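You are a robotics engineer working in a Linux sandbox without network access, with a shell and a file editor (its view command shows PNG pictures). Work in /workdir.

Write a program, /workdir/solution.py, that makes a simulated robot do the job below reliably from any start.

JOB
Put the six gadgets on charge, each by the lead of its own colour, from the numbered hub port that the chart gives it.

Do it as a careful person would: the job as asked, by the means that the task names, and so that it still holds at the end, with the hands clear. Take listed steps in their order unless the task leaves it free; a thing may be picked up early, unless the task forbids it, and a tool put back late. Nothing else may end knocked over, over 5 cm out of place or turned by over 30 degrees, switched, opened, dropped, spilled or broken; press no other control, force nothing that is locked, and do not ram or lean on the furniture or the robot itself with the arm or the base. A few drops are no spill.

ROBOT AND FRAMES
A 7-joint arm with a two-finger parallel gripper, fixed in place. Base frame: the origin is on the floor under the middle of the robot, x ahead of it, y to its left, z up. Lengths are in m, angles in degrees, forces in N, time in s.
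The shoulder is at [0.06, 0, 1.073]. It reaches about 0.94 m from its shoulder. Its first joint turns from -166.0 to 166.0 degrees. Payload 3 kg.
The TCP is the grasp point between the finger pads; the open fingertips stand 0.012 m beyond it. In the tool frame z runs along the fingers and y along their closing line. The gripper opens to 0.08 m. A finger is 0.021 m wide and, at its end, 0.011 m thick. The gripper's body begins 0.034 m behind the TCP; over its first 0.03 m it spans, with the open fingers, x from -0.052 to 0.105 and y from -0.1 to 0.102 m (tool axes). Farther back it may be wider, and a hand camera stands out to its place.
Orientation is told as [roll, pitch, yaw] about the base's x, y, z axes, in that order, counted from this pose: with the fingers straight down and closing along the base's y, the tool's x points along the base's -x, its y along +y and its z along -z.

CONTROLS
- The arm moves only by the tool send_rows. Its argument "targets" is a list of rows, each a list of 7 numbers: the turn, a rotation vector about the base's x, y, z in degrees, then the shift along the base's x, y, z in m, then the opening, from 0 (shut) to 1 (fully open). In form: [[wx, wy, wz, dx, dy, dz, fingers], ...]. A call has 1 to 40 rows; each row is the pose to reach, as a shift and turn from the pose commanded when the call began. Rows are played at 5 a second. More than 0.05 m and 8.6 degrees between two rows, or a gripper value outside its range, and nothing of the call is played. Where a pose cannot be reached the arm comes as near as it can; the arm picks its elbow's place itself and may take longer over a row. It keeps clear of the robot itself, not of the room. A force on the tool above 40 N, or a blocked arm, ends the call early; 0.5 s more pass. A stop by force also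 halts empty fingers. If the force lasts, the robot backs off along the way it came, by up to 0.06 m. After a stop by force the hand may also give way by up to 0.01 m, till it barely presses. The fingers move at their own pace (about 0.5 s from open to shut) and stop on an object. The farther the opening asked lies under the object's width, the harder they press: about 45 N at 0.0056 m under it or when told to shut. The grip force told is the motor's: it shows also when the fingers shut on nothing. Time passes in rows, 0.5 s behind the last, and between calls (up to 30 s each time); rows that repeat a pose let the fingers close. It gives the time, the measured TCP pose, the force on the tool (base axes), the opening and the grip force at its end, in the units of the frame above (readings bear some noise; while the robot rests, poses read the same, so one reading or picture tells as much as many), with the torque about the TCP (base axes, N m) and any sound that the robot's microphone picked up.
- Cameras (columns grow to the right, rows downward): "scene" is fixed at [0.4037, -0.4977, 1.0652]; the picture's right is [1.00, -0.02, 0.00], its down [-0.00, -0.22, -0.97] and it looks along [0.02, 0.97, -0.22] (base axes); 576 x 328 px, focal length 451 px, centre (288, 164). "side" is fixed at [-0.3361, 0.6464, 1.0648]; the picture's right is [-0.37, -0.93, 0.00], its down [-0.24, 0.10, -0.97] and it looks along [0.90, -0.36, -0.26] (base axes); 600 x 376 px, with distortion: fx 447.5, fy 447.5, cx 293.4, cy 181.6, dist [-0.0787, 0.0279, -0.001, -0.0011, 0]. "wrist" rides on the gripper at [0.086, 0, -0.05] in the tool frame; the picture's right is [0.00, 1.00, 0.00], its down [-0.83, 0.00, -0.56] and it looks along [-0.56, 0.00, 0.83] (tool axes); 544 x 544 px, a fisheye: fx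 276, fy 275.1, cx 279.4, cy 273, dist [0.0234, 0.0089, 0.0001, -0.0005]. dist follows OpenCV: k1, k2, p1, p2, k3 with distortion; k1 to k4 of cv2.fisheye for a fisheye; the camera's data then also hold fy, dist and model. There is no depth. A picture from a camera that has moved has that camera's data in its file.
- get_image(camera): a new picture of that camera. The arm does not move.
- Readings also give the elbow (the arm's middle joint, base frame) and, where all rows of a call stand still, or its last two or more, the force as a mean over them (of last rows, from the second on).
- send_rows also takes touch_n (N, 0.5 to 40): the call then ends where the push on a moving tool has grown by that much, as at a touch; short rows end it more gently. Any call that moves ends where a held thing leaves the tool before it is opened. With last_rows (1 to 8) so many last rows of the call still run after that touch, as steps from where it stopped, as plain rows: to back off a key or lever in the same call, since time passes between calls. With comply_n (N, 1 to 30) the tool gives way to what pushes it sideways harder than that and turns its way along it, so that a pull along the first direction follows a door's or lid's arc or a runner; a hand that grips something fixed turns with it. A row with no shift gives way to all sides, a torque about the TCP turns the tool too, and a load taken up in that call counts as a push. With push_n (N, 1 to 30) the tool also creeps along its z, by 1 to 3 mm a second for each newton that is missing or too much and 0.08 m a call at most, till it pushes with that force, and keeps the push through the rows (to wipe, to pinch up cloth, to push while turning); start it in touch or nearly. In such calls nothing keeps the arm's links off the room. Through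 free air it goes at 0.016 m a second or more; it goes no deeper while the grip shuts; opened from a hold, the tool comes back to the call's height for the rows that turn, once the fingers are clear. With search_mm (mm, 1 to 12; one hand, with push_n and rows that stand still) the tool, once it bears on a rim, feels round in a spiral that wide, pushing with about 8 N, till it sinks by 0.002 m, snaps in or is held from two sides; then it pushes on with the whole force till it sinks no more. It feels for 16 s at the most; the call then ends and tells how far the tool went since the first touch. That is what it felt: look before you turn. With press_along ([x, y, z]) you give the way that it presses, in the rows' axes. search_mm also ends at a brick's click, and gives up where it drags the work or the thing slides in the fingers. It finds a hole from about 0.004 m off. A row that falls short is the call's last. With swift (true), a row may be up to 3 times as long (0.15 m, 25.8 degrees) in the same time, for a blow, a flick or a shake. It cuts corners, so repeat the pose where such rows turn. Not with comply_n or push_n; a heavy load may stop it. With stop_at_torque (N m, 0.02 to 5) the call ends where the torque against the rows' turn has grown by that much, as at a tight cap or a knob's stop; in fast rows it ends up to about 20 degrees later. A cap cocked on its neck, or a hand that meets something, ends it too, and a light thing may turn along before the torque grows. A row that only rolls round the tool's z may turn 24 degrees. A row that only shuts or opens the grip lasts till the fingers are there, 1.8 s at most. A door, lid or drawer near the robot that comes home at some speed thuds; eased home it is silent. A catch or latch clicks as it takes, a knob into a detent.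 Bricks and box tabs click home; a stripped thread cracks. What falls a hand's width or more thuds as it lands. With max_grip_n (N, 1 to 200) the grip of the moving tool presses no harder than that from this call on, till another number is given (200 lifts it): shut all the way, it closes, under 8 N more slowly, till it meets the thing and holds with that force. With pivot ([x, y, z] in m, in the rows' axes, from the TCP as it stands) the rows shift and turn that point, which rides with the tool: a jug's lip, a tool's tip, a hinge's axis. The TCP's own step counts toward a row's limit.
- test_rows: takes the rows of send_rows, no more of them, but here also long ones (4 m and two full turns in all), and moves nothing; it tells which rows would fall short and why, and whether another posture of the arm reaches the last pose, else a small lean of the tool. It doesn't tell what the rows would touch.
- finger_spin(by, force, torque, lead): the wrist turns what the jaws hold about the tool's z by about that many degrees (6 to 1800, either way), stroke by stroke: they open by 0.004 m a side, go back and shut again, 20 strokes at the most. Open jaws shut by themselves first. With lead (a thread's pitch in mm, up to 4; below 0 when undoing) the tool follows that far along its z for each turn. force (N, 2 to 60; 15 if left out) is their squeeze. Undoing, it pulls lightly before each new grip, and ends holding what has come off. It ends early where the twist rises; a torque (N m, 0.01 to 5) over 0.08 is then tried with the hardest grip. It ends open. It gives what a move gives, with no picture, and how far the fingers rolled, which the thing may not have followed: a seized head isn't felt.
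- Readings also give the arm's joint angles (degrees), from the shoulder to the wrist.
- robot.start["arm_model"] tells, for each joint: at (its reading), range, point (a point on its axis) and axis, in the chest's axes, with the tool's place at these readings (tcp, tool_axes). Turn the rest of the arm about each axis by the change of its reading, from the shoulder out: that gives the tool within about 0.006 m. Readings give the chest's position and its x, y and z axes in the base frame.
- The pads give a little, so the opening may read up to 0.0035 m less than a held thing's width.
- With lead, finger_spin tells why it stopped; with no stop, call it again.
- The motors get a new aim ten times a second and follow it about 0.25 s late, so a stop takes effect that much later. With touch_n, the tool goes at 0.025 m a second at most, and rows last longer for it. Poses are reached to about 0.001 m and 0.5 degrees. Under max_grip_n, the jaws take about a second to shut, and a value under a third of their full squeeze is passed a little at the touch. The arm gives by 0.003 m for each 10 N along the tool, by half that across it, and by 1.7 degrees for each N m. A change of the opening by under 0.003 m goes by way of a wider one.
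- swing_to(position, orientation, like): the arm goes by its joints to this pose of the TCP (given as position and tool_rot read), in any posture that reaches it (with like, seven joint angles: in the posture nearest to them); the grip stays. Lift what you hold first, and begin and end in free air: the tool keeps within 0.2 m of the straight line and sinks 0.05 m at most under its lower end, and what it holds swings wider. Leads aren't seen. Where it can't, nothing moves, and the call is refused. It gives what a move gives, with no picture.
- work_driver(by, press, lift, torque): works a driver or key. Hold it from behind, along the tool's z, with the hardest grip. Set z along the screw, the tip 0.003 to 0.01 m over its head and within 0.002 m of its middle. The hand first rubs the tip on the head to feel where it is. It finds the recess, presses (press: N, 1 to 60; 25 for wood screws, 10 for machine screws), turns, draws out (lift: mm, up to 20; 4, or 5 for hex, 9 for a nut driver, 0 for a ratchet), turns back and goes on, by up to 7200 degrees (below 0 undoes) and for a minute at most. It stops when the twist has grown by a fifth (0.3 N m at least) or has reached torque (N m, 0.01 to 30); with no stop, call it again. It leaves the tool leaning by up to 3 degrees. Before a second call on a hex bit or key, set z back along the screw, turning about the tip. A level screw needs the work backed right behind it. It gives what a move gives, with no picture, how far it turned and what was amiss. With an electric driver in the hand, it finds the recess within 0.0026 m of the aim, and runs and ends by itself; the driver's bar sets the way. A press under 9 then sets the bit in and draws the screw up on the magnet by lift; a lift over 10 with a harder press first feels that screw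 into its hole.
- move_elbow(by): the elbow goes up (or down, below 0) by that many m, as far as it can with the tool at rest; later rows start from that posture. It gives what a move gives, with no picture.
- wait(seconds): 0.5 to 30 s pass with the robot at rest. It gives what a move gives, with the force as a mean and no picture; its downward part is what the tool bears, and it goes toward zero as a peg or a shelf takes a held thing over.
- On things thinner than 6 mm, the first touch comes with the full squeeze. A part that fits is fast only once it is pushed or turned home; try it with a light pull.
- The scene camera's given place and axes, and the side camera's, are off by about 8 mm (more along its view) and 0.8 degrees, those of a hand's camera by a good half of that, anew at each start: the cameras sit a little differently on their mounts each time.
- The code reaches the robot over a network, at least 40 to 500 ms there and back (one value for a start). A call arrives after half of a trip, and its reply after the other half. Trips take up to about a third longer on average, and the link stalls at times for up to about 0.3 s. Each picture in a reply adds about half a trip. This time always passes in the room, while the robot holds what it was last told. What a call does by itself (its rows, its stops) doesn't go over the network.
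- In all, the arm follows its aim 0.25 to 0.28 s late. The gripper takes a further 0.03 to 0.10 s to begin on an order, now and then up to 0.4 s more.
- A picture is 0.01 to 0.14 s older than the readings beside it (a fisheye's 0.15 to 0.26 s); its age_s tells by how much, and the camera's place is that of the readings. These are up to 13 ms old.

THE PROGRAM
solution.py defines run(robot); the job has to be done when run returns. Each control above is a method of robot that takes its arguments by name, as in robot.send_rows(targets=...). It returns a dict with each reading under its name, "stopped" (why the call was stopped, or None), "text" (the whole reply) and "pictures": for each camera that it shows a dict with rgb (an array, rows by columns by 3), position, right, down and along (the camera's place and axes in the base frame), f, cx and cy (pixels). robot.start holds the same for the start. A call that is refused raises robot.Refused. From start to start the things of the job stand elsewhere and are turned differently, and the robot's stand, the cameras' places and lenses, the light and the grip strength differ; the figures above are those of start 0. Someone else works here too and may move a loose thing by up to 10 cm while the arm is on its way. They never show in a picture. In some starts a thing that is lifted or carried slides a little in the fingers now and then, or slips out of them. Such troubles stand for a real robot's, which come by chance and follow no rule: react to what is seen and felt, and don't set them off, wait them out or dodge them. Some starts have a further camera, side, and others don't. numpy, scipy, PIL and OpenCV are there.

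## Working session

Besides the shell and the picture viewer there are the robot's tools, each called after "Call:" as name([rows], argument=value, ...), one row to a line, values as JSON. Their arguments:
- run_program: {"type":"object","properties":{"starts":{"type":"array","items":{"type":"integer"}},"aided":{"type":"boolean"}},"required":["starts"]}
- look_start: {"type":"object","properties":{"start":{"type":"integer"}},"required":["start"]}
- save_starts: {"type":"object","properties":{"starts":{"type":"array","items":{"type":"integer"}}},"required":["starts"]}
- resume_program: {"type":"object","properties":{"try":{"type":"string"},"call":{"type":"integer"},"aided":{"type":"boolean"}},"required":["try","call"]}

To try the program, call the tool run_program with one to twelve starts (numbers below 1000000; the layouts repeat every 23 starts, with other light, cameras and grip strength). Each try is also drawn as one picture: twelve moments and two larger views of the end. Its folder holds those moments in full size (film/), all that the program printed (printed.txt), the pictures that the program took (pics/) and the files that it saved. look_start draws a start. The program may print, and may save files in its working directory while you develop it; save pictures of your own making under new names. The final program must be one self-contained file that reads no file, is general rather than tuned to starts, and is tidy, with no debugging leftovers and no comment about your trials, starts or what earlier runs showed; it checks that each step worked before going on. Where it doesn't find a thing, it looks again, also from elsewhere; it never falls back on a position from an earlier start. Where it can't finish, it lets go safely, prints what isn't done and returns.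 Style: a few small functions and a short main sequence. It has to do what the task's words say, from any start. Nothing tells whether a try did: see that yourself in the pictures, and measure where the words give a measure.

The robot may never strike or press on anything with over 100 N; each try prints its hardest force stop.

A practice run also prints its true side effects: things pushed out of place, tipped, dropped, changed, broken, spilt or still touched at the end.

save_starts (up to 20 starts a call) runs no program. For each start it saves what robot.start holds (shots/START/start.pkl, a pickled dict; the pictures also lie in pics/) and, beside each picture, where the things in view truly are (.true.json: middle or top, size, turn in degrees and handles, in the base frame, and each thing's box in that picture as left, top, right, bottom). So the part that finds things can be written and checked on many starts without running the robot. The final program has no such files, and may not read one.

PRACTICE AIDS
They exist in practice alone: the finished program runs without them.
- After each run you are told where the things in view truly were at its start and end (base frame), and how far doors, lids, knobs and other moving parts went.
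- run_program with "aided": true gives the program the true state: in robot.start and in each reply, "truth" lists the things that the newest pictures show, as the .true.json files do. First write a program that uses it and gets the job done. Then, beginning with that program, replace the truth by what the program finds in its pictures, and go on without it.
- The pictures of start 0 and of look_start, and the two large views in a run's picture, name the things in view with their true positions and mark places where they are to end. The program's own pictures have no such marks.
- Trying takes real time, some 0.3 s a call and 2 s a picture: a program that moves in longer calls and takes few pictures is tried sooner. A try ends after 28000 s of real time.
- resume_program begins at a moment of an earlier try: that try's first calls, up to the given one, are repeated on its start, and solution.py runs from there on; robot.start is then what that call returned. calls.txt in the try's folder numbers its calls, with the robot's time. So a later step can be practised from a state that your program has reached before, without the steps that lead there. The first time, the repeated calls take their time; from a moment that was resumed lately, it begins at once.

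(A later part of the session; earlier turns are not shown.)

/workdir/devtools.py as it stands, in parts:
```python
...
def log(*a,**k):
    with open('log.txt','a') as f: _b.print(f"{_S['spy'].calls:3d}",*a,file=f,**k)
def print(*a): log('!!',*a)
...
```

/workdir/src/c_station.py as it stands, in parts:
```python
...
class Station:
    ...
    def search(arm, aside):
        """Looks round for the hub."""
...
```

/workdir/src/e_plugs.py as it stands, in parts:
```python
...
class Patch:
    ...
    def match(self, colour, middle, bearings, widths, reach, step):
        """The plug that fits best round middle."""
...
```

```bash
cd /workdir && python3 lg.py 022_start35; python3 lg.py -f 022_start{27,30,32,34,37,40,41}
```

```text
##### 022_start35
21 blue hub 1 ; (-265,-171) d31 w14 s0.88 h0.6 c0.13 t90 ; L45 ^1.6 w148 ; in -1 -2 24 y0 t5 ; push 1 ; search -7.7 snap
54 blue gadget 2 ; (-111,-128) d174 w12 s0.81 h3.3 c0.87 t75 ; down 0 1.7 ; L0 ^5.2 w116 ; spot (-275,-250) d1530.00 ; taut 0.335 0.0, -0.4, 1.0
74 blue gadget 3 ; (-280,-245) d170 w7 s0.84 h3.3 c0.03 t90 ; L0 ^3.4 w068 ; spot (-330,-220) d1410.00 ; taut 0.329 1.7, 0.7, 0.0 ; topple 1
95 blue gadget 4 ; (-340,-210) d123 w11 s0.81 h1.0 c0.04 t90 ; L45 ^1.6 w117 ; in -1 -2 24 y1 t1 ; push -1.2 ; search -0.9 ; in 1 -5 23 y1 t1 ; push -7.5 ; push -7.8 ; regrip ; !! blue: the plug has slipped in the fingers
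130 blue gadget 5 ; pull out -0.3 -1.4 4.8 0.0149 ; HEARD pop ; in 1 2 20 y-2 t3 ; push 4.4 ; search -4.9 snap
178 blue gadget 6 ; (-254,-199) d-126 w11 s0.85 h1.7 c0.11 t90 ; L45 ^1.6 w114 ; in 1 -0 18 y0 t1 ; push 2.9 ; search -3.4 snap
203 white hub 1 ; (-67,-125) d2 w14 s0.83 h2.9 c0.0 t90 ; L45 skew 6 ^2.4 w148 ; in -0 -1 23 y-1 t1 ; push 0.8 ; search -8.7 snap
236 white gadget 2 ; (199,-122) d-179 w11 s0.86 h0.8 c0.36 t90 ; down 0 4.2 ; down 22 6.3 ; down -22 8.0 ; down 40 3.8 ; down -40 8.2 ; !! white: the fingers find no room beside the plug
262 white gadget 3 ; (199,-122) d-178 w11 s0.86 h1.1 c0.39 t90 ; down 0 4.1 ; down 22 6.2 ; down -22 4.3 ; down 40 3.9 ; down -40 8.0 ; !! white: the fingers find no room beside the plug
288 white gadget 4 ; (199,-122) d-178 w11 s0.85 h1.1 c0.41 t90 ; down 0 4.2 ; down 22 5.0 ; down -22 4.5 ; down 40 5.1 ; down -40 8.5 ; !! white: the fingers find no room beside the plug
314 white gadget 5 ; (199,-121) d-179 w11 s0.86 h0.0 c0.44 t90 ; down 0 4.1 ; down 22 5.1 ; down -22 8.5 ; down 40 5.2 ; down -40 8.1 ; !! white: the fingers find no room beside the plug
340 white gadget 6 ; (199,-121) d-179 w11 s0.87 h0.0 c0.47 t90 ; down 0 4.1 ; down 22 4.9 ; down -22 5.2 ; down 40 6.0 ; down -40 8.5 ; !! white: the fingers find no room beside the plug
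366 white gadget 7 ; (200,-121) d-179 w11 s0.85 h0.3 c0.87 t90 ; down 0 4.1 ; down 22 4.1 ; down -22 4.7 ; down 40 4.8 ; down -40 8.5 ; !! white: the fingers find no room beside the plug
400 white gadget 8 ; pull out -0.3 -1 -0.5 0.0148 ; HEARD pop ; in 1 -1 25 y0 t1 ; push -1 ; search -9.9 snap
439 white gadget 9 ; (189,-125) d176 w10 s0.86 h2.1 c0.14 t90 ; down 0 1.1 ; L0 ^3.0 w117 ; spot (310,-250) d-1470.00
458 green hub 1 ; (237,-168) d26 w15 s0.89 h0.4 c0.5 t90 ; down 0 -1.0 ; L45 ^1.4 w15 ; in -1 -1 23 y-1 t4 ; push 0.8 ; search -8.4 snap
492 green gadget 2 ; (85,-114) d174 w12 s0.84 h2.9 c0.35 t76 ; down 0 6.3 ; down 22 6.5 ; down -22 0.3 ; L0 ^3.4 w117 ; spot (145,-250) d-1550.00
517 green gadget 3 ; (140,-254) d-172 w7 s0.85 h5.2 c0.07 t90 ; L0 ^5.9 w07 ; spot (95,-250) d-1650.00 ; topple 1
537 green gadget 4 ; (78,-256) d156 w11 s0.86 h3.5 c0.16 t92 ; L45 ^1.6 w071 ; spot (-65,-250) d1590.00 ; topple -1
560 green gadget 5 ; (-61,-264) d123 w11 s0.83 h0.1 c0.19 t90 ; L45 ^1.7 w119 ; in -2 -2 23 y0 t1 ; push -2.6 ; search -7.2 snap
589 yellow hub 1 ; (-165,-92) d13 w15 s0.88 h0.8 c0.2 t90 ; L45 ^1.3 w148 ; in -0 0 23 y-1 t1 ; push -7.3 snap
622 yellow gadget 2 ; (10,-150) d167 w13 s0.87 h4.2 c0.53 t82 ; L45 ^2.0 w134 ; in -1 -5 20 y-3 t3 ; push 1.9 ; search 2.5 ; in 1 -6 21 y-2 t3 ; push 2.1 ; search 2.2 ; in -1 -0 21 y-1 t3 ; push -4.2 snap
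656 red hub 1 ; (15,-126) d-3 w15 s0.88 h2.0 c0.2 t90 ; L45 ^1.7 w147 ; in 2 -1 23 y0 t1 ; push 1 ; search -7.9 snap
691 red gadget 2 ; (-42,-142) d174 w12 s0.84 h2.0 c0.13 t84 ; down 0 -0.3 ; L0 ^1.5 w116 ; spot (35,-250) d-1530.00
712 red gadget 3 ; (19,-253) d176 w12 s0.84 h1.4 c0.12 t90 ; L45 ^1.6 w118 ; in -2 1 24 y0 t1 ; push -8.4 snap
736 black hub 1 ; (167,-75) d-2 w14 s0.87 h0.0 c0.2 ; L45 ^1.6 w149 ; in ; push -7.7 snap
768 black gadget 2 ; (142,-141) d175 w12 s0.85 h0.0 c0.1 ; L0 ^1.3 w118 ; spot (215,-250) d-1530.00
786 black gadget 3 ; (210,-253) d-167 w8 s0.87 h1.6 c0.02 ; L0 ^3.3 w067 ; spot (255,-250) d-1470.00 ; topple 1
808 black gadget 4 ; (257,-247) d-163 w11 s0.87 h0.0 c0.04 t90 ; L45 ^2.1 w118 ; in ; push -4.4 snap
833 white gadget 10 ; (284,-210) d175 w11 s0.86 h1.8 c0.39 t90 ; down 0 -0.9 ; L45 ^1.5 w117 ; in -1 2 24 y0 t1 ; push -7.1 snap ; !! All six gadgets are plugged in ; END t 1445.3
##### 022_start27
60 green gadget 2 ; (50,-121) d168 w12 s0.81 h4.4 c0.39 t74 ; L0 ^4.1 w117 ; spot (155,-250) d-1530.00
78 green gadget 3 ; (146,-249) d-164 w6 s0.85 h3.2 c0.08 t90 ; L0 ^4.8 w069 ; spot (195,-250) d-1470.00 ; topple 1
267 white gadget 2 ; (130,-142) d-161 w11 s0.86 h1.4 c0.04 t81 ; L0 ^1.6 w117 ; spot (275,-250) d-1530.00
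351 red gadget 2 ; (-30,-156) d176 w7 s0.83 h3.4 c0.02 t90 ; L0 ^4.0 w069 ; spot (35,-250) d-1530.00 ; topple -1
429 black gadget 2 ; (136,-136) d171 w12 s0.84 h1.7 c0.01 ; L0 ^1.1 w135 ; spot (215,-250) d-1530.00
447 black gadget 3 ; (205,-250) d179 w11 s0.83 h0.0 c0.11 ; L45 ^0.7 w121 ; in ; push -1.3 ; search -1.8 ; in ; push -8.3 snap ; !! All six gadgets are plugged in ; END t 829.8
##### 022_start30
58 blue gadget 2 ; (-203,-155) d-171 w11 s0.84 h2.6 c0.26 t89 ; L45 skew 6 ^2.4 w131 ; spot (-310,-250) d1470.00
197 green gadget 2 ; (90,-129) d178 w11 s0.85 h1.7 c0.84 t81 ; down 0 6.2 ; down 22 2.7 ; L0 ^4.6 w115 ; spot (155,-250) d-1530.00
222 green gadget 3 ; (151,-251) d-168 w7 s0.85 h4.3 c0.07 t90 ; L0 ^3.5 w069 ; spot (195,-250) d-1470.00 ; topple 1
355 black gadget 2 ; (161,-147) d173 w8 s0.85 h0.3 c0.0 ; L0 ^1.0 w073 ; spot (215,-250) d-1530.00 ; topple -1
430 red gadget 2 ; (-42,-114) d172 w12 s0.83 h2.7 c0.18 t76 ; L0 ^3.0 w119 ; spot (35,-250) d-1530.00
451 red gadget 3 ; (31,-253) d-169 w7 s0.84 h3.7 c0.02 t90 ; L0 ^4.7 w067 ; spot (75,-250) d-1470.00 ; topple 1
471 red gadget 4 ; (64,-249) d-166 w11 s0.84 h0.0 c0.13 t90 ; L45 ^1.3 w114 ; in -1 2 18 y0 t1 ; push -2.8 snap ; !! All six gadgets are plugged in ; END t 889.1
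##### 022_start32
114 white gadget 2 ; (183,-117) d174 w11 s0.84 h0.4 c0.46 t92 ; L0 ^-0.2 w116 ; spot (310,-249) d-1470.00
191 green gadget 2 ; (67,-126) d167 w11 s0.88 h1.1 c0.35 t82 ; down 0 6.7 ; down 22 1.9 ; L0 ^3.2 w115 ; spot (135,-249) d-1570.00
213 green gadget 3 ; (128,-252) d-169 w7 s0.86 h3.6 c0.05 t90 ; L0 ^2.5 w071 ; spot (-100,-249) d1520.00 ; topple 1
410 black gadget 2 ; (141,-125) d176 w12 s0.87 h0.6 c0.09 ; L0 ^1.0 w114 ; spot (220,-249) d-1520.00
428 black gadget 3 ; (214,-253) d-166 w8 s0.88 h1.5 c0.01 ; L0 ^1.3 w071 ; spot (270,-220) d-1410.00 ; topple 1
448 black gadget 4 ; (257,-227) d-172 w12 s0.88 h0.0 c0.09 ; L45 ^1.4 w119 ; in ; push -8.8 snap ; !! All six gadgets are plugged in ; END t 876.5
##### 022_start34
58 white gadget 2 ; (135,-168) d-151 w10 s0.67 h8.4 c1.0 t84 ; down 0 1.0 ; L0 ^9.5 w119 ; spot (280,-249) d-1520.00
185 black gadget 2 ; (142,-131) d173 w12 s0.86 h0.0 c0.1 ; down 0 -0.0 ; L0 ^1.1 w118 ; spot (220,-249) d-1520.00
203 black gadget 3 ; (214,-249) d-166 w9 s0.85 h2.0 c0.02 ; L0 ^1.9 w074 ; spot (270,-220) d-1410.00 ; topple 1
280 red gadget 2 ; (-35,-129) d178 w11 s0.86 h1.9 c0.13 t86 ; L0 ^1.2 w117 ; spot (40,-249) d-1520.00
411 yellow gadget 2 ; (-64,-155) d-151 w12 s0.87 h1.1 c0.13 t90 ; L45 skew 18 ^1.2 w12 ; in -1 1 18 y-0 t1 ; push 3.6 ; search 0.1 ; push -3.7 snap ; !! All six gadgets are plugged in ; END t 771.5
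##### 022_start37
54 white gadget 2 ; (195,-121) d179 w11 s0.86 h0.0 c0.0 t90 ; L0 ^-0.1 w116 ; spot (315,-248) d-1460.00
203 green gadget 2 ; (91,-116) d177 w12 s0.75 h1.5 c0.37 t76 ; down 0 0.3 ; L0 ^2.0 w118 ; spot (160,-248) d-1520.00
226 green gadget 3 ; (157,-258) d-169 w7 s0.85 h1.9 c0.13 t90 ; L0 ^2.0 w066 ; spot (210,-220) d-1410.00 ; topple 1
246 green gadget 4 ; (208,-226) d-164 w7 s0.86 h1.7 c0.11 t90 ; L0 ^0.9 w067 ; spot (245,-190) d-1310.00 ; topple -1
266 green gadget 5 ; (255,-189) d-148 w7 s0.86 h0.8 c0.07 t90 ; L0 ^1.8 w07 ; spot (-100,-248) d1520.00 ; topple 1
350 yellow gadget 2 ; (-79,-139) d-170 w12 s0.82 h0.7 c0.1 t79 ; L0 ^-0.2 w116 ; spot (-160,-248) d1520.00
426 black gadget 2 ; (148,-123) d180 w12 s0.64 h0.3 c0.09 ; L0 ^-0.4 w115 ; spot (220,-248) d-1520.00
444 black gadget 3 ; (213,-253) d-167 w8 s0.75 h0.0 c0.04 ; L0 ^0.3 w068 ; spot (270,-220) d-1410.00 ; topple 1
522 red gadget 2 ; (-31,-149) d176 w12 s0.86 h0.0 c0.08 t83 ; L45 ^0.7 w116 ; in 1 1 24 y-0 t1 ; push -4.2 ; search -10.8 snap ; !! All six gadgets are plugged in ; END t 1189.0
##### 022_start40
53 white gadget 2 ; (195,-121) d179 w11 s0.86 h0.3 c0.11 t90 ; down 0 0.3 ; L0 ^1.2 w118 ; spot (275,-248) d-1530.00
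72 white gadget 3 ; (266,-249) d-155 w7 s0.84 h2.7 c0.37 t90 ; L0 ^1.9 w069 ; spot (340,-220) d-1390.00 ; topple 1
217 yellow gadget 2 ; (16,-173) d171 w12 s0.86 h0.6 c0.24 t89 ; L45 ^1.5 w073 ; spot (120,-248) d-1490.00 ; topple -1
303 green gadget 2 ; (96,-126) d-179 w12 s0.86 h0.1 c1.0 t83 ; down 0 5.6 ; down 22 0.9 ; L0 ^2.2 w115 ; spot (135,-248) d-1570.00
329 green gadget 3 ; (129,-247) d-174 w7 s0.85 h1.1 c0.13 t90 ; down 0 -0.4 ; L0 ^0.6 w069 ; spot (-100,-248) d1520.00 ; topple 1
410 black gadget 2 ; (140,-128) d174 w12 s0.84 h0.0 c0.13 ; L0 ^1.6 w118 ; spot (220,-248) d-1520.00
486 red gadget 2 ; (-18,-138) d-176 w11 s0.84 h0.0 c0.14 t82 ; L45 skew 6 ^1.1 w113 ; in -0 0 26 y0 t1 ; push -11 snap ; !! All six gadgets are plugged in ; END t 912.7
##### 022_start41
113 green gadget 2 ; (70,-119) d170 w12 s0.79 h3.5 c0.32 t76 ; L0 ^3.4 w116 ; spot (155,-250) d-1530.00
136 green gadget 3 ; (152,-252) d-172 w7 s0.86 h4.4 c0.08 t90 ; L0 ^5.3 w069 ; spot (105,-250) d-1630.00 ; topple 1
156 green gadget 4 ; (88,-258) d164 w7 s0.86 h3.1 c0.07 t90 ; L0 ^2.8 w069 ; spot (-5,-250) d1720.00 ; topple -1
176 green gadget 5 ; (5,-262) d147 w7 s0.86 h3.4 c0.29 t90 ; down 0 1.8 ; L0 ^5.1 w068 ; spot (55,-250) d-1740.00 ; topple 1
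196 green gadget 6 ; (36,-253) d144 w8 s0.86 h2.7 c0.17 t90 ; down 0 2.4 ; L0 ^5.0 w069 ; spot (185,-250) d-1480.00 ; topple -1
280 yellow gadget 2 ; (33,-171) d168 w9 s0.85 h4.0 c0.85 t90 ; L0 ^5.8 w069 ; spot (95,-250) d-1530.00 ; topple -1
417 black gadget 2 ; (137,-125) d174 w12 s0.86 h1.8 c0.13 ; L0 ^2.1 w117 ; spot (215,-250) d-1530.00
435 black gadget 3 ; (211,-252) d-173 w8 s0.87 h1.6 c0.03 ; L0 ^2.4 w067 ; spot (255,-250) d-1470.00 ; topple 1
524 red gadget 2 ; (-25,-150) d177 w7 s0.84 h3.9 c0.02 t88 ; L0 ^3.1 w069 ; spot (35,-250) d-1530.00 ; topple -1
544 red gadget 3 ; (34,-250) d-177 w11 s0.84 h1.1 c0.13 t90 ; L45 ^1.5 w118 ; in 0 -1 21 y0 t0 ; push -5 snap ; !! All six gadgets are plugged in ; END t 1210.3
```

```bash
cd /workdir && cat > t9.py <<'E'
import glob,re,numpy as np,collections
rows=[]
for f in sorted(glob.glob('runs/02[02]_*/log.txt')):
    txt=open(f).read()
    for blk in txt.split('== ')[1:]:
        col,end=blk.split()[:2]
        lift=re.search(r'lift (\S+) clutter (\S+)',blk); took=re.search(r'above (\S+) w (\S+)',blk)
        parts=re.split(r'\n\s*\d+\s+above \[',blk)[1:]
        for k,p in enumerate(parts):
            m=re.match(r'([^\]]*)\]\s+(\S+)( \| \[([^\]]*)\] yaw (\S+) tilt (\S+))?',p)
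            tcp=np.array(m[1].split(),float)
            if not m[4]: e=None
            else: e=np.array(m[4].split(),float)
            how='push' if re.search(r'push [^\n]*snap',p.split('search')[0]) else 'search' if 'snap' in p else 'FAIL'
            if e is not None and lift: rows.append((f[5:16],col,end,k,float(lift[1]),float(lift[2]),float(took[1]),e[0]-tcp[0],e[1]-tcp[1],e[2]-tcp[2],e[0],e[1],int(m[5]),int(m[6]),how))
for end in ('hub','gadget'):
    R=[r for r in rows if r[2]==end and r[3]==0]
    A=np.array([r[4:14] for r in R]); print(end,len(R),collections.Counter(r[-1] for r in R))
    print(' in-hand mean',A[:,3:6].mean(0).round(1),'sd',A[:,3:6].std(0).round(1),' err mean',A[:,6:8].mean(0).round(1),A[:,6:8].std(0).round(1))
    print(' corr v with lift,clutter,above',[round(np.corrcoef(A[:,4],A[:,k])[0,1],2) for k in range(3)], np.polyfit(A[:,0],A[:,4],1).round(2), 'v pct',np.percentile(A[:,7],[0,2,10,50,90,98,100]))
    for how in ('push','search','FAIL'): print('  ',how,sorted(collections.Counter(int(r[11]) for r in R if r[-1]==how).items()))
for r in rows:
    if r[-1]=='FAIL' or r[3]: print(*[round(x,1) if isinstance(x,float) else x for x in r])
E
python3 t9.py
```

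```text
hub 75 Counter({'push': 52, 'search': 20, 'FAIL': 3})
 in-hand mean [ 0.1  0.1 16.6] sd [0.5 1.5 1.5]  err mean [0.1 0. ] [0.7 1.4]
 corr v with lift,clutter,above [np.float64(-0.47), np.float64(0.03), np.float64(-0.25)] [-1.03  0.51] v pct [-4.   -3.   -2.    0.    2.    2.52  3.  ]
   push [(-3, 1), (-2, 5), (-1, 11), (0, 17), (1, 14), (2, 4)]
   search [(-3, 1), (-2, 3), (-1, 4), (0, 1), (1, 6), (2, 3), (3, 2)]
   FAIL [(-4, 1), (1, 1), (2, 1)]
gadget 74 Counter({'push': 46, 'search': 22, 'FAIL': 6})
 in-hand mean [-0.   0.2 15. ] sd [0.5 1.4 1.8]  err mean [-0.1  0.4] [0.8 1.5]
 corr v with lift,clutter,above [np.float64(-0.63), np.float64(-0.27), np.float64(-0.46)] [-1.06  0.77] v pct [-5.   -2.54 -2.    1.    2.    3.    3.  ]
   push [(-3, 1), (-2, 2), (-1, 9), (0, 10), (1, 18), (2, 5), (3, 1)]
   search [(-2, 4), (-1, 2), (0, 4), (1, 6), (2, 4), (3, 2)]
   FAIL [(-5, 1), (-2, 1), (2, 3), (3, 1)]
020_start8/ yellow gadget 0 0.0 0.1 -0.0 -0.4 2.2 13.3 0.0 3.0 0 0 FAIL
020_start8/ yellow gadget 1 0.0 0.1 -0.0 -0.4 0.5 15.4 -0.0 -2.0 0 4 search
020_start8/ green hub 0 0.5 0.5 0.4 -0.8 0.8 15.2 0.0 1.0 -1 1 FAIL
020_start8/ green hub 1 0.5 0.5 0.4 0.0 -10.1 22.5 0.0 -13.0 -86 95 FAIL
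020_start8/ green hub 2 0.5 0.5 0.4 -0.0 -10.8 21.3 -0.0 -8.0 -86 95 search
022_start27 white gadget 0 0.0 0.0 1.5 -0.5 0.6 16.4 0.0 2.0 0 0 FAIL
022_start27 white gadget 1 0.0 0.0 1.5 0.2 1.2 16.8 0.0 -0.0 0 0 push
022_start35 blue gadget 0 1.0 0.0 1.6 0.2 -2.5 15.4 -1.0 -2.0 1 1 FAIL
022_start35 blue gadget 1 1.0 0.0 1.6 0.6 -2.2 15.4 1.0 -5.0 1 1 FAIL
022_start35 yellow gadget 0 4.2 0.5 2.0 0.2 -5.7 12.8 -1.0 -5.0 -3 3 FAIL
022_start35 yellow gadget 1 4.2 0.5 2.0 0.9 -4.2 13.6 1.0 -6.0 -2 3 FAIL
022_start35 yellow gadget 2 4.2 0.5 2.0 -0.2 -4.5 14.0 -1.0 -0.0 -1 3 push
022_start37 white gadget 0 0.0 0.1 1.0 -0.1 1.9 15.6 -0.0 2.0 0 0 FAIL
022_start37 white gadget 1 0.0 0.1 1.0 -0.2 1.3 16.0 -0.0 -1.0 0 1 push
022_start37 blue hub 0 0.0 0.2 0.5 -0.3 3.2 16.1 0.0 2.0 1 2 FAIL
022_start37 blue hub 1 0.0 0.2 0.5 0.3 4.5 17.8 2.0 -0.0 1 4 search
022_start38 blue hub 0 0.8 0.2 1.1 0.2 -4.4 16.5 -0.0 -4.0 0 13 FAIL
022_start38 blue hub 1 0.8 0.2 1.1 -0.8 -3.6 16.6 0.0 -7.0 1 13 FAIL
022_start38 blue hub 2 0.8 0.2 1.1 0.5 -3.5 17.4 -0.0 -1.0 1 11 search
022_start40 white gadget 0 0.0 0.0 -0.0 -0.5 1.8 16.5 -1.0 2.0 0 0 FAIL
022_start40 white gadget 1 0.0 0.0 -0.0 0.5 2.3 17.1 0.0 -1.0 0 0 push
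```

```bash
cd /workdir && grep -h -E 'STOP|HEARD' runs/01[5-9]*/log.txt runs/02*/log.txt | sed -E 's/^ *[0-9]+ +//; s/\[.*//; s/[0-9.]+/N/g' | sort | uniq -c | sort -rn | head -20; grep -h -E '!!' runs/01[5-9]*/log.txt runs/02*/log.txt | sed -E 's/^ *[0-9]+ +//; s/(red|blue|green|yellow|white|black)/C/g' | cut -c1-100 | sort | uniq -c | sort -rn | head -20; grep -h REFUSED runs/022*/log.txt | cut -c1-150
```

```text
     22 HEARD pop
      8 STOP swing_to the held thing left the tool; the commanded pose is now the measured one 
      3 STOP send_rows stopped in row N: the force on the tool passed its limit at N N (the readings are from after the stop); the commanded pose is now 
      3 HEARD thud
      1 STOP send_rows stopped in row N: the held thing left the tool; the commanded pose is now the measured one 
      1 STOP send_rows stopped in row N: the arm was blocked (arm near the robot's body); the commanded pose is now the measured one 
      1 HEARD thud, thud
      1 HEARD pop, thud
     46 !! C lead: no plug of it shows within reach
     31 !! C lead: the arm fell short
     30 !! C lead: the fingers shut on nothing
     19 !! C lead: the plug cannot be grasped as it lies
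     16 !! Not done: the C lead's gadget plug is not in
     14 !! Not done: the C lead's hub plug is not in
     10 !! C lead: the plug does not keep still
      8 !! Not done: the C lead (no grip on the plug was good enough)
      8 !! C lead: the arm was stopped (the held thing left the tool; the commanded pose is now the measuC o
      8 !! All six gadgets are plugged in.
      7 !! Not done: the C lead (the plug is nowhere to be seen)
      6 !! Looking again: the hub's ports do not show
      6 !! C lead: the fingers find no room beside the plug
      4 !! C lead: the plug does not snap home
      2 !! C lead: the plug is not where it was seen
      1 !! Not done: the C lead (the arm fell short)
      1 !! Not done: not plugged in are the C lead's hub plug, the C lead's gadget plug
      1 !! Not done: no lead is plugged in, for the hub, the gadgets and the chart cannot be made out
      1 !! Looking again: the gadgets' sockets do not all show
      1 !! C lead: the plug has slipped in the fingers
336     REFUSED swing_to it found no way there; nothing moved [ 48. -15.  14. 153.  99.  -8. -83.] [  75.   23.  -21.  118.  130.    2. -117.]
284     REFUSED swing_to it found no way there; nothing moved [ 42. -16.  18. 153. 101.  -4. -88.] [  71.   23.  -19.  118.  131.    2. -120.]
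336     REFUSED swing_to it found no way there; nothing moved [  -5.   14.   26.  128. -104.   -7.  -96.] [  31.  -17.   -7.  147.  -44.   -3. -109.]
339     REFUSED swing_to it found no way there; nothing moved [  37.  -24.    5.  153.   27.    7. -106.] [  48.  -22.   14.  151.   91.   -7. -104.]
342     REFUSED swing_to it found no way there; nothing moved [ 56.  -7.   6. 147.  83.  -8. -72.] [  71.   30.  -16.  109.  118.   -1. -104.]
 40     REFUSED swing_to it found no way there; nothing moved [ 53. -15.  11. 154.  94.  -9. -77.] [  77.   24.  -23.  118.  131.    2. -116.]
145     REFUSED swing_to it found no way there; nothing moved [ 99.  53. -50. 109. 132.  19. -94.] [  80.   -0.  -21.  126.  123.  -11. -115.]
121     REFUSED swing_to it found no way there; nothing moved [  35.  -35.   30.  161.   73.    3. -100.] [  52.  -22.   13.  155.  124.   -9. -108.]
123     REFUSED swing_to it found no way there; nothing moved [ 53. -23.  13. 158. 115.  -9. -97.] [  82.   17.  -27.  127.  138.    3. -125.]
545     REFUSED swing_to it found no way there; nothing moved [125.  31. -53. 129.  97.  -2. -58.] [148.  42. -75. 136. 129.  11. -80.]
368     REFUSED swing_to it found no way there; nothing moved [ 74. -15. -25. 132. 121. -12.  30.] [ 68. -18.  -9. 139. 125. -14. -72.]
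142     REFUSED swing_to it found no way there; nothing moved [ 25. -40.  37. 162.  54.  12. -92.] [  47.  -23.   19.  157.  120.   -8. -102.]
 40     REFUSED swing_to it found no way there; nothing moved [ 20. -42.  42. 161.  56.  15. -95.] [  46.  -23.   20.  157.  118.   -7. -100.]
 41     REFUSED swing_to it found no way there; nothing moved [ 33. -32.  31. 159.  88.   4. -98.] [  46.  -23.   20.  157.  118.   -7. -100.]
```

```bash
cd /workdir && grep -B4 -A3 'left the tool; the commanded pose is now the measured one \[' runs/01[5-9]*/log.txt runs/02*/log.txt | cut -c6-190 | grep -v 'pair\|  see' | head -90
```

```text
015_start3/log.txt-504 !! yellow lead: the fingers shut on nothing
015_start3/log.txt-514    hover (182,-153) d-133 w16 s0.86 shift [-1. -0.  0.]
015_start3/log.txt-517    took lean 45 skew 0 above 8.2 w 0.0144
015_start3/log.txt:519     STOP swing_to the held thing left the tool; the commanded pose is now the measured one [0.6567, 0.1641, 0.9849] [-1.5, -1.5, 4.6]
015_start3/log.txt-519     HEARD thud
015_start3/log.txt-519 !! yellow lead: the arm was stopped (the held thing left the tool; the commanded pose is now the measured one)

019_start0/log.txt-135    took lean 45 skew 0 above 3.7 w 0.0113
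019_start0/log.txt-140     above [0.2 0.  6.6]  0.0113 | [ 0. -1. 23.] yaw 0 tilt 1
019_start0/log.txt-141 !! blue lead: the arm fell short
019_start0/log.txt-141    spot (-170,-244) d175 w0 s0.00 cost 0.63
019_start0/log.txt:142     STOP swing_to the held thing left the tool; the commanded pose is now the measured one [0.3992, 0.5305, 0.9008] [-1.0, -1.6, 4.6]
019_start0/log.txt-142     HEARD pop, thud
019_start0/log.txt-142     UNLIKE [ 73.  22. -15. 126.   4.  10.  14.] [ 70.   9. -10. 131.   3.  41.  13.]
019_start0/log.txt-142 !! blue lead: the arm was stopped (the held thing left the tool; the commanded pose is now the measured one)

019_start13/log.txt- 73   plug (111,-179) d-158 w9 s0.80 lift 1.9 clutter 0.74 | [ 1. -1. -2.] yaw 24 tilt 86
019_start13/log.txt- 77     down 7.3
019_start13/log.txt: 78     STOP send_rows stopped in row 1: the held thing left the tool; the commanded pose is now the measured one [0.475, 0.2257, 0.7607] [-0.3, 0.7, -0.1]
019_start13/log.txt- 78    took lean 0 skew 0 above 7.4 w 0.0
019_start13/log.txt- 78 !! white lead: the fingers shut on nothing
019_start13/log.txt- 83 == white gadget 3 t 144.7

019_start13/log.txt-150    took lean 45 skew 0 above -0.6 w 0.0117
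019_start13/log.txt-155     above [-0.3  1.1  6.4]  0.0117 | [-0.  2. 23.] yaw -0 tilt 0
019_start13/log.txt-156 !! white lead: the arm fell short
019_start13/log.txt-156    spot (-30,-220) d141 w0 s0.00 cost 0.38
019_start13/log.txt:157     STOP swing_to the held thing left the tool; the commanded pose is now the measured one [0.6341, 0.3286, 0.8494] [-3.7, -0.8, 4.5]
019_start13/log.txt-157     UNLIKE [  7.  35.  21. 120.  -4.   1. -22.] [ 13.  17.  12. 129.  -6.  35. -14.]
019_start13/log.txt-157 !! white lead: the arm was stopped (the held thing left the tool; the commanded pose is now the measured one)
019_start13/log.txt-162     UNLIKE [  9.   2.  34. 130.  -1.  49.  -2.] [ 24.   1.  18. 129.  -1.  49.  -2.]

019_start13/log.txt-304    took lean 45 skew 0 above 1.2 w 0.0115
019_start13/log.txt-309     above [ 0.4 -0.3  6.3]  0.0115 | [ 1.  2. 22.] yaw -0 tilt 1
019_start13/log.txt-310 !! yellow lead: the arm fell short
019_start13/log.txt-310    spot (-215,-220) d140 w0 s0.00 cost 0.49
019_start13/log.txt:311     STOP swing_to the held thing left the tool; the commanded pose is now the measured one [0.5636, 0.3883, 0.8613] [1.1, 0.2, 1.1]
019_start13/log.txt-311     UNLIKE [ 30.  28.   6. 126.  -5.   0.  -5.] [ 31.  12.   5. 134.  -3.  34.  -6.]
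019_start13/log.txt-311 !! yellow lead: the arm was stopped (the held thing left the tool; the commanded pose is now the measured one)
019_start13/log.txt-316 == yellow gadget 5 t 556.3

019_start13/log.txt-460    took lean 45 skew 0 above 0.5 w 0.0117
019_start13/log.txt-466     above [-0.9  0.5  6.5]  0.0117 
019_start13/log.txt-467 !! black lead: the arm fell short
019_start13/log.txt-467    spot (265,-243) d-144 w0 s0.00 cost 0.28
019_start13/log.txt:468     STOP swing_to the held thing left the tool; the commanded pose is now the measured one [0.705, 0.2609, 0.876] [-4.1, 0.4, 4.6]
019_start13/log.txt-468     UNLIKE [ -7.  38.  29. 112.  -3.  10. -33.] [  1.  19.  16. 119.  -8.  43. -24.]
019_start13/log.txt-468 !! black lead: the arm was stopped (the held thing left the tool; the commanded pose is now the measured one)
019_start13/log.txt-474 == black gadget 5 t 837.1

019_start21/log.txt-104    took lean 45 skew 0 above 0.8 w 0.0121
019_start21/log.txt-109     above [-0.1 -0.3  7.1]  0.0117 | [ 0.  0. 23.] yaw -0 tilt 3
019_start21/log.txt-110 !! white lead: the arm fell short
019_start21/log.txt-110    spot (320,-245) d-145 w0 s0.00 cost 0.34
019_start21/log.txt:111     STOP swing_to the held thing left the tool; the commanded pose is now the measured one [0.7314, 0.3644, 0.8459] [-2.9, -0.8, 3.6]
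019_start21/log.txt-111     UNLIKE [ 13.  48.  17.  93.  -3.  17. -24.] [ 17.  32.   8. 103.  -6.  46. -18.]
019_start21/log.txt-111 !! white lead: the arm was stopped (the held thing left the tool; the commanded pose is now the measured one)
019_start21/log.txt-116 == white gadget 6 t 191.9

019_start6/log.txt-245    took lean 45 skew 0 above 0.5 w 0.0119
019_start6/log.txt-250     above [0.5 0.6 7.7]  0.0119 | [ 1.  2. 22.] yaw 0 tilt 0
019_start6/log.txt-251 !! green lead: the arm fell short
019_start6/log.txt-251    spot (-35,-244) d165 w0 s0.00 cost 0.5
019_start6/log.txt:252     STOP swing_to the held thing left the tool; the commanded pose is now the measured one [0.5178, 0.5721, 0.8411] [0.5, 0.8, 4.2]
019_start6/log.txt-252     UNLIKE [ 57.  42.  -5. 102.   3.  10.   6.] [ 56.  28.  -4. 112.   3.  40.   6.]
019_start6/log.txt-252 !! green lead: the arm was stopped (the held thing left the tool; the commanded pose is now the measured one)
019_start6/log.txt-257 == green gadget 5 t 454.7

019_start6/log.txt-287     REFUSED swing_to it found no way there; nothing moved [ 50. -13.  18. 153.  83.  -9. -65.] [  74.   31.  -17.  109.  117.   -3. -100.]
019_start6/log.txt-292     above [-0.7 -1.6  7.2]  0.0148 | [ 0. -1. 23.] yaw 1 tilt 0
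019_start6/log.txt-293 !! yellow lead: the arm fell short
019_start6/log.txt-293    spot (-15,-120) d-7 w0 s0.00 cost 0.36
019_start6/log.txt:294     STOP swing_to the held thing left the tool; the commanded pose is now the measured one [0.5104, 0.5309, 0.792] [0.1, 0.1, -0.1]
019_start6/log.txt-294 !! yellow lead: the arm was stopped (the held thing left the tool; the commanded pose is now the measured one)
019_start6/log.txt-300 == yellow hub 4 t 532.2
```

```bash
cd /workdir && grep -B4 -A3 'regrip' runs/02*/log.txt | cut -c6-150; grep -h 'snap' runs/02[02]*/log.txt | grep -E 'push|search' | awk '{gsub(/[\[\]]/," "); printf "%s %d\n", ($NF>0.0135?"hub":"gadget"), $5}' | sort -k1,1 -k2,2n | uniq -c | tr '\n' ';'
```

```text
020_start8/log.txt-380     above [0.8 0.2 7.8]  0.0149 | [ 0.  1. 23.] yaw -1 tilt 1
020_start8/log.txt-381     push [0.2 0.5 0.4]  0.0149
020_start8/log.txt-382     search [-0.3  1.3 -2.1]  0.0149
020_start8/log.txt-383     push [-0.2  3.6 -5.6]  0.0148
020_start8/log.txt:383    regrip
020_start8/log.txt-387     push [ -2.6   2.4 -12.7]  0.0078
020_start8/log.txt-390     above [-0.  -2.9  6.5]  0.0078 | [  0. -13.  29.] yaw -86 tilt 95
020_start8/log.txt-391     push [  1.2  -2.7 -12.9]  0.0078
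020_start8/log.txt-392     STOP send_rows stopped in row 3: the force on the tool passed its limit at 40 N (the readings are from after the stop)
020_start8/log.txt-392     search [ -2.1   1.  -12.9]  0.0078
020_start8/log.txt-393     push [ -1.7   1.4 -12.8]  0.0078
020_start8/log.txt:393    regrip
020_start8/log.txt-397     push [ -1.5   0.6 -12.8]  0.0081
020_start8/log.txt-400     above [0.  2.8 6.7]  0.008 | [-0. -8. 28.] yaw -86 tilt 95
020_start8/log.txt-401     push [  0.6   3.5 -12.6]  0.008
020_start8/log.txt-402     STOP send_rows stopped in row 3: the force on the tool passed its limit at 40 N (the readings are from after the stop)
020_start8/log.txt-402     search [ -1.3   7.  -13. ]  0.0081
020_start8/log.txt-403     push [ -1.3   6.8 -13. ]  0.0081
020_start8/log.txt:403    regrip
020_start8/log.txt-407     push [ -1.5   7.  -12.8]  0.0082
020_start8/log.txt-408 !! green lead: the plug does not snap home
020_start8/log.txt-408    spot (30,-120) d-1 w0 s0.38

020_start8/log.txt-471     above [-0.3 -0.3  6.7]  0.0147 | [ 0.  3. 23.] yaw 0 tilt 0
020_start8/log.txt-472     push [ 0.2  1.2 -3.2]  0.0147
020_start8/log.txt-473     search [  0.1  -2.4 -12.9]  0.0147
020_start8/log.txt-474     push [  0.1  -2.5 -12.8]  0.0147
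020_start8/log.txt:474    regrip
020_start8/log.txt-478     push [  0.   -2.  -10.9] snap 0.0148
020_start8/log.txt-487 == green gadget 1 t 834.7
020_start8/log.txt-487   see ['(-9,-196) d-175 w11 s0.78']

022_start35/log.txt-116     search [-2.6  1.2 -0.9]  0.0117
022_start35/log.txt-119     above [ 0.4 -2.8  7.6]  0.0117 | [ 1. -5. 23.] yaw 1 tilt 1
022_start35/log.txt-120     push [ 0.4 -3.  -7.5]  0.0117
022_start35/log.txt-121     push [ 0.4 -2.2 -7.8]  0.0117
022_start35/log.txt:121    regrip
022_start35/log.txt-125 !! blue lead: the plug has slipped in the fingers
022_start35/log.txt-130 == blue gadget 5 t 233.4
022_start35/log.txt-130   see []
      3 gadget -11;      6 gadget -10;     10 gadget -9;     14 gadget -8;     16 gadget -7;     11 gadget -6;     10 gadget -5;      8 gadget -4;      6 gadget -3;      2 gadget -2;      1 gadget 0;      2 hub -13;      2 hub -12;     15 hub -11;     24 hub -10;     21 hub -9;     17 hub -8;      6 hub -7;      1 hub -6;      2 hub -5;      1 hub -4;
```

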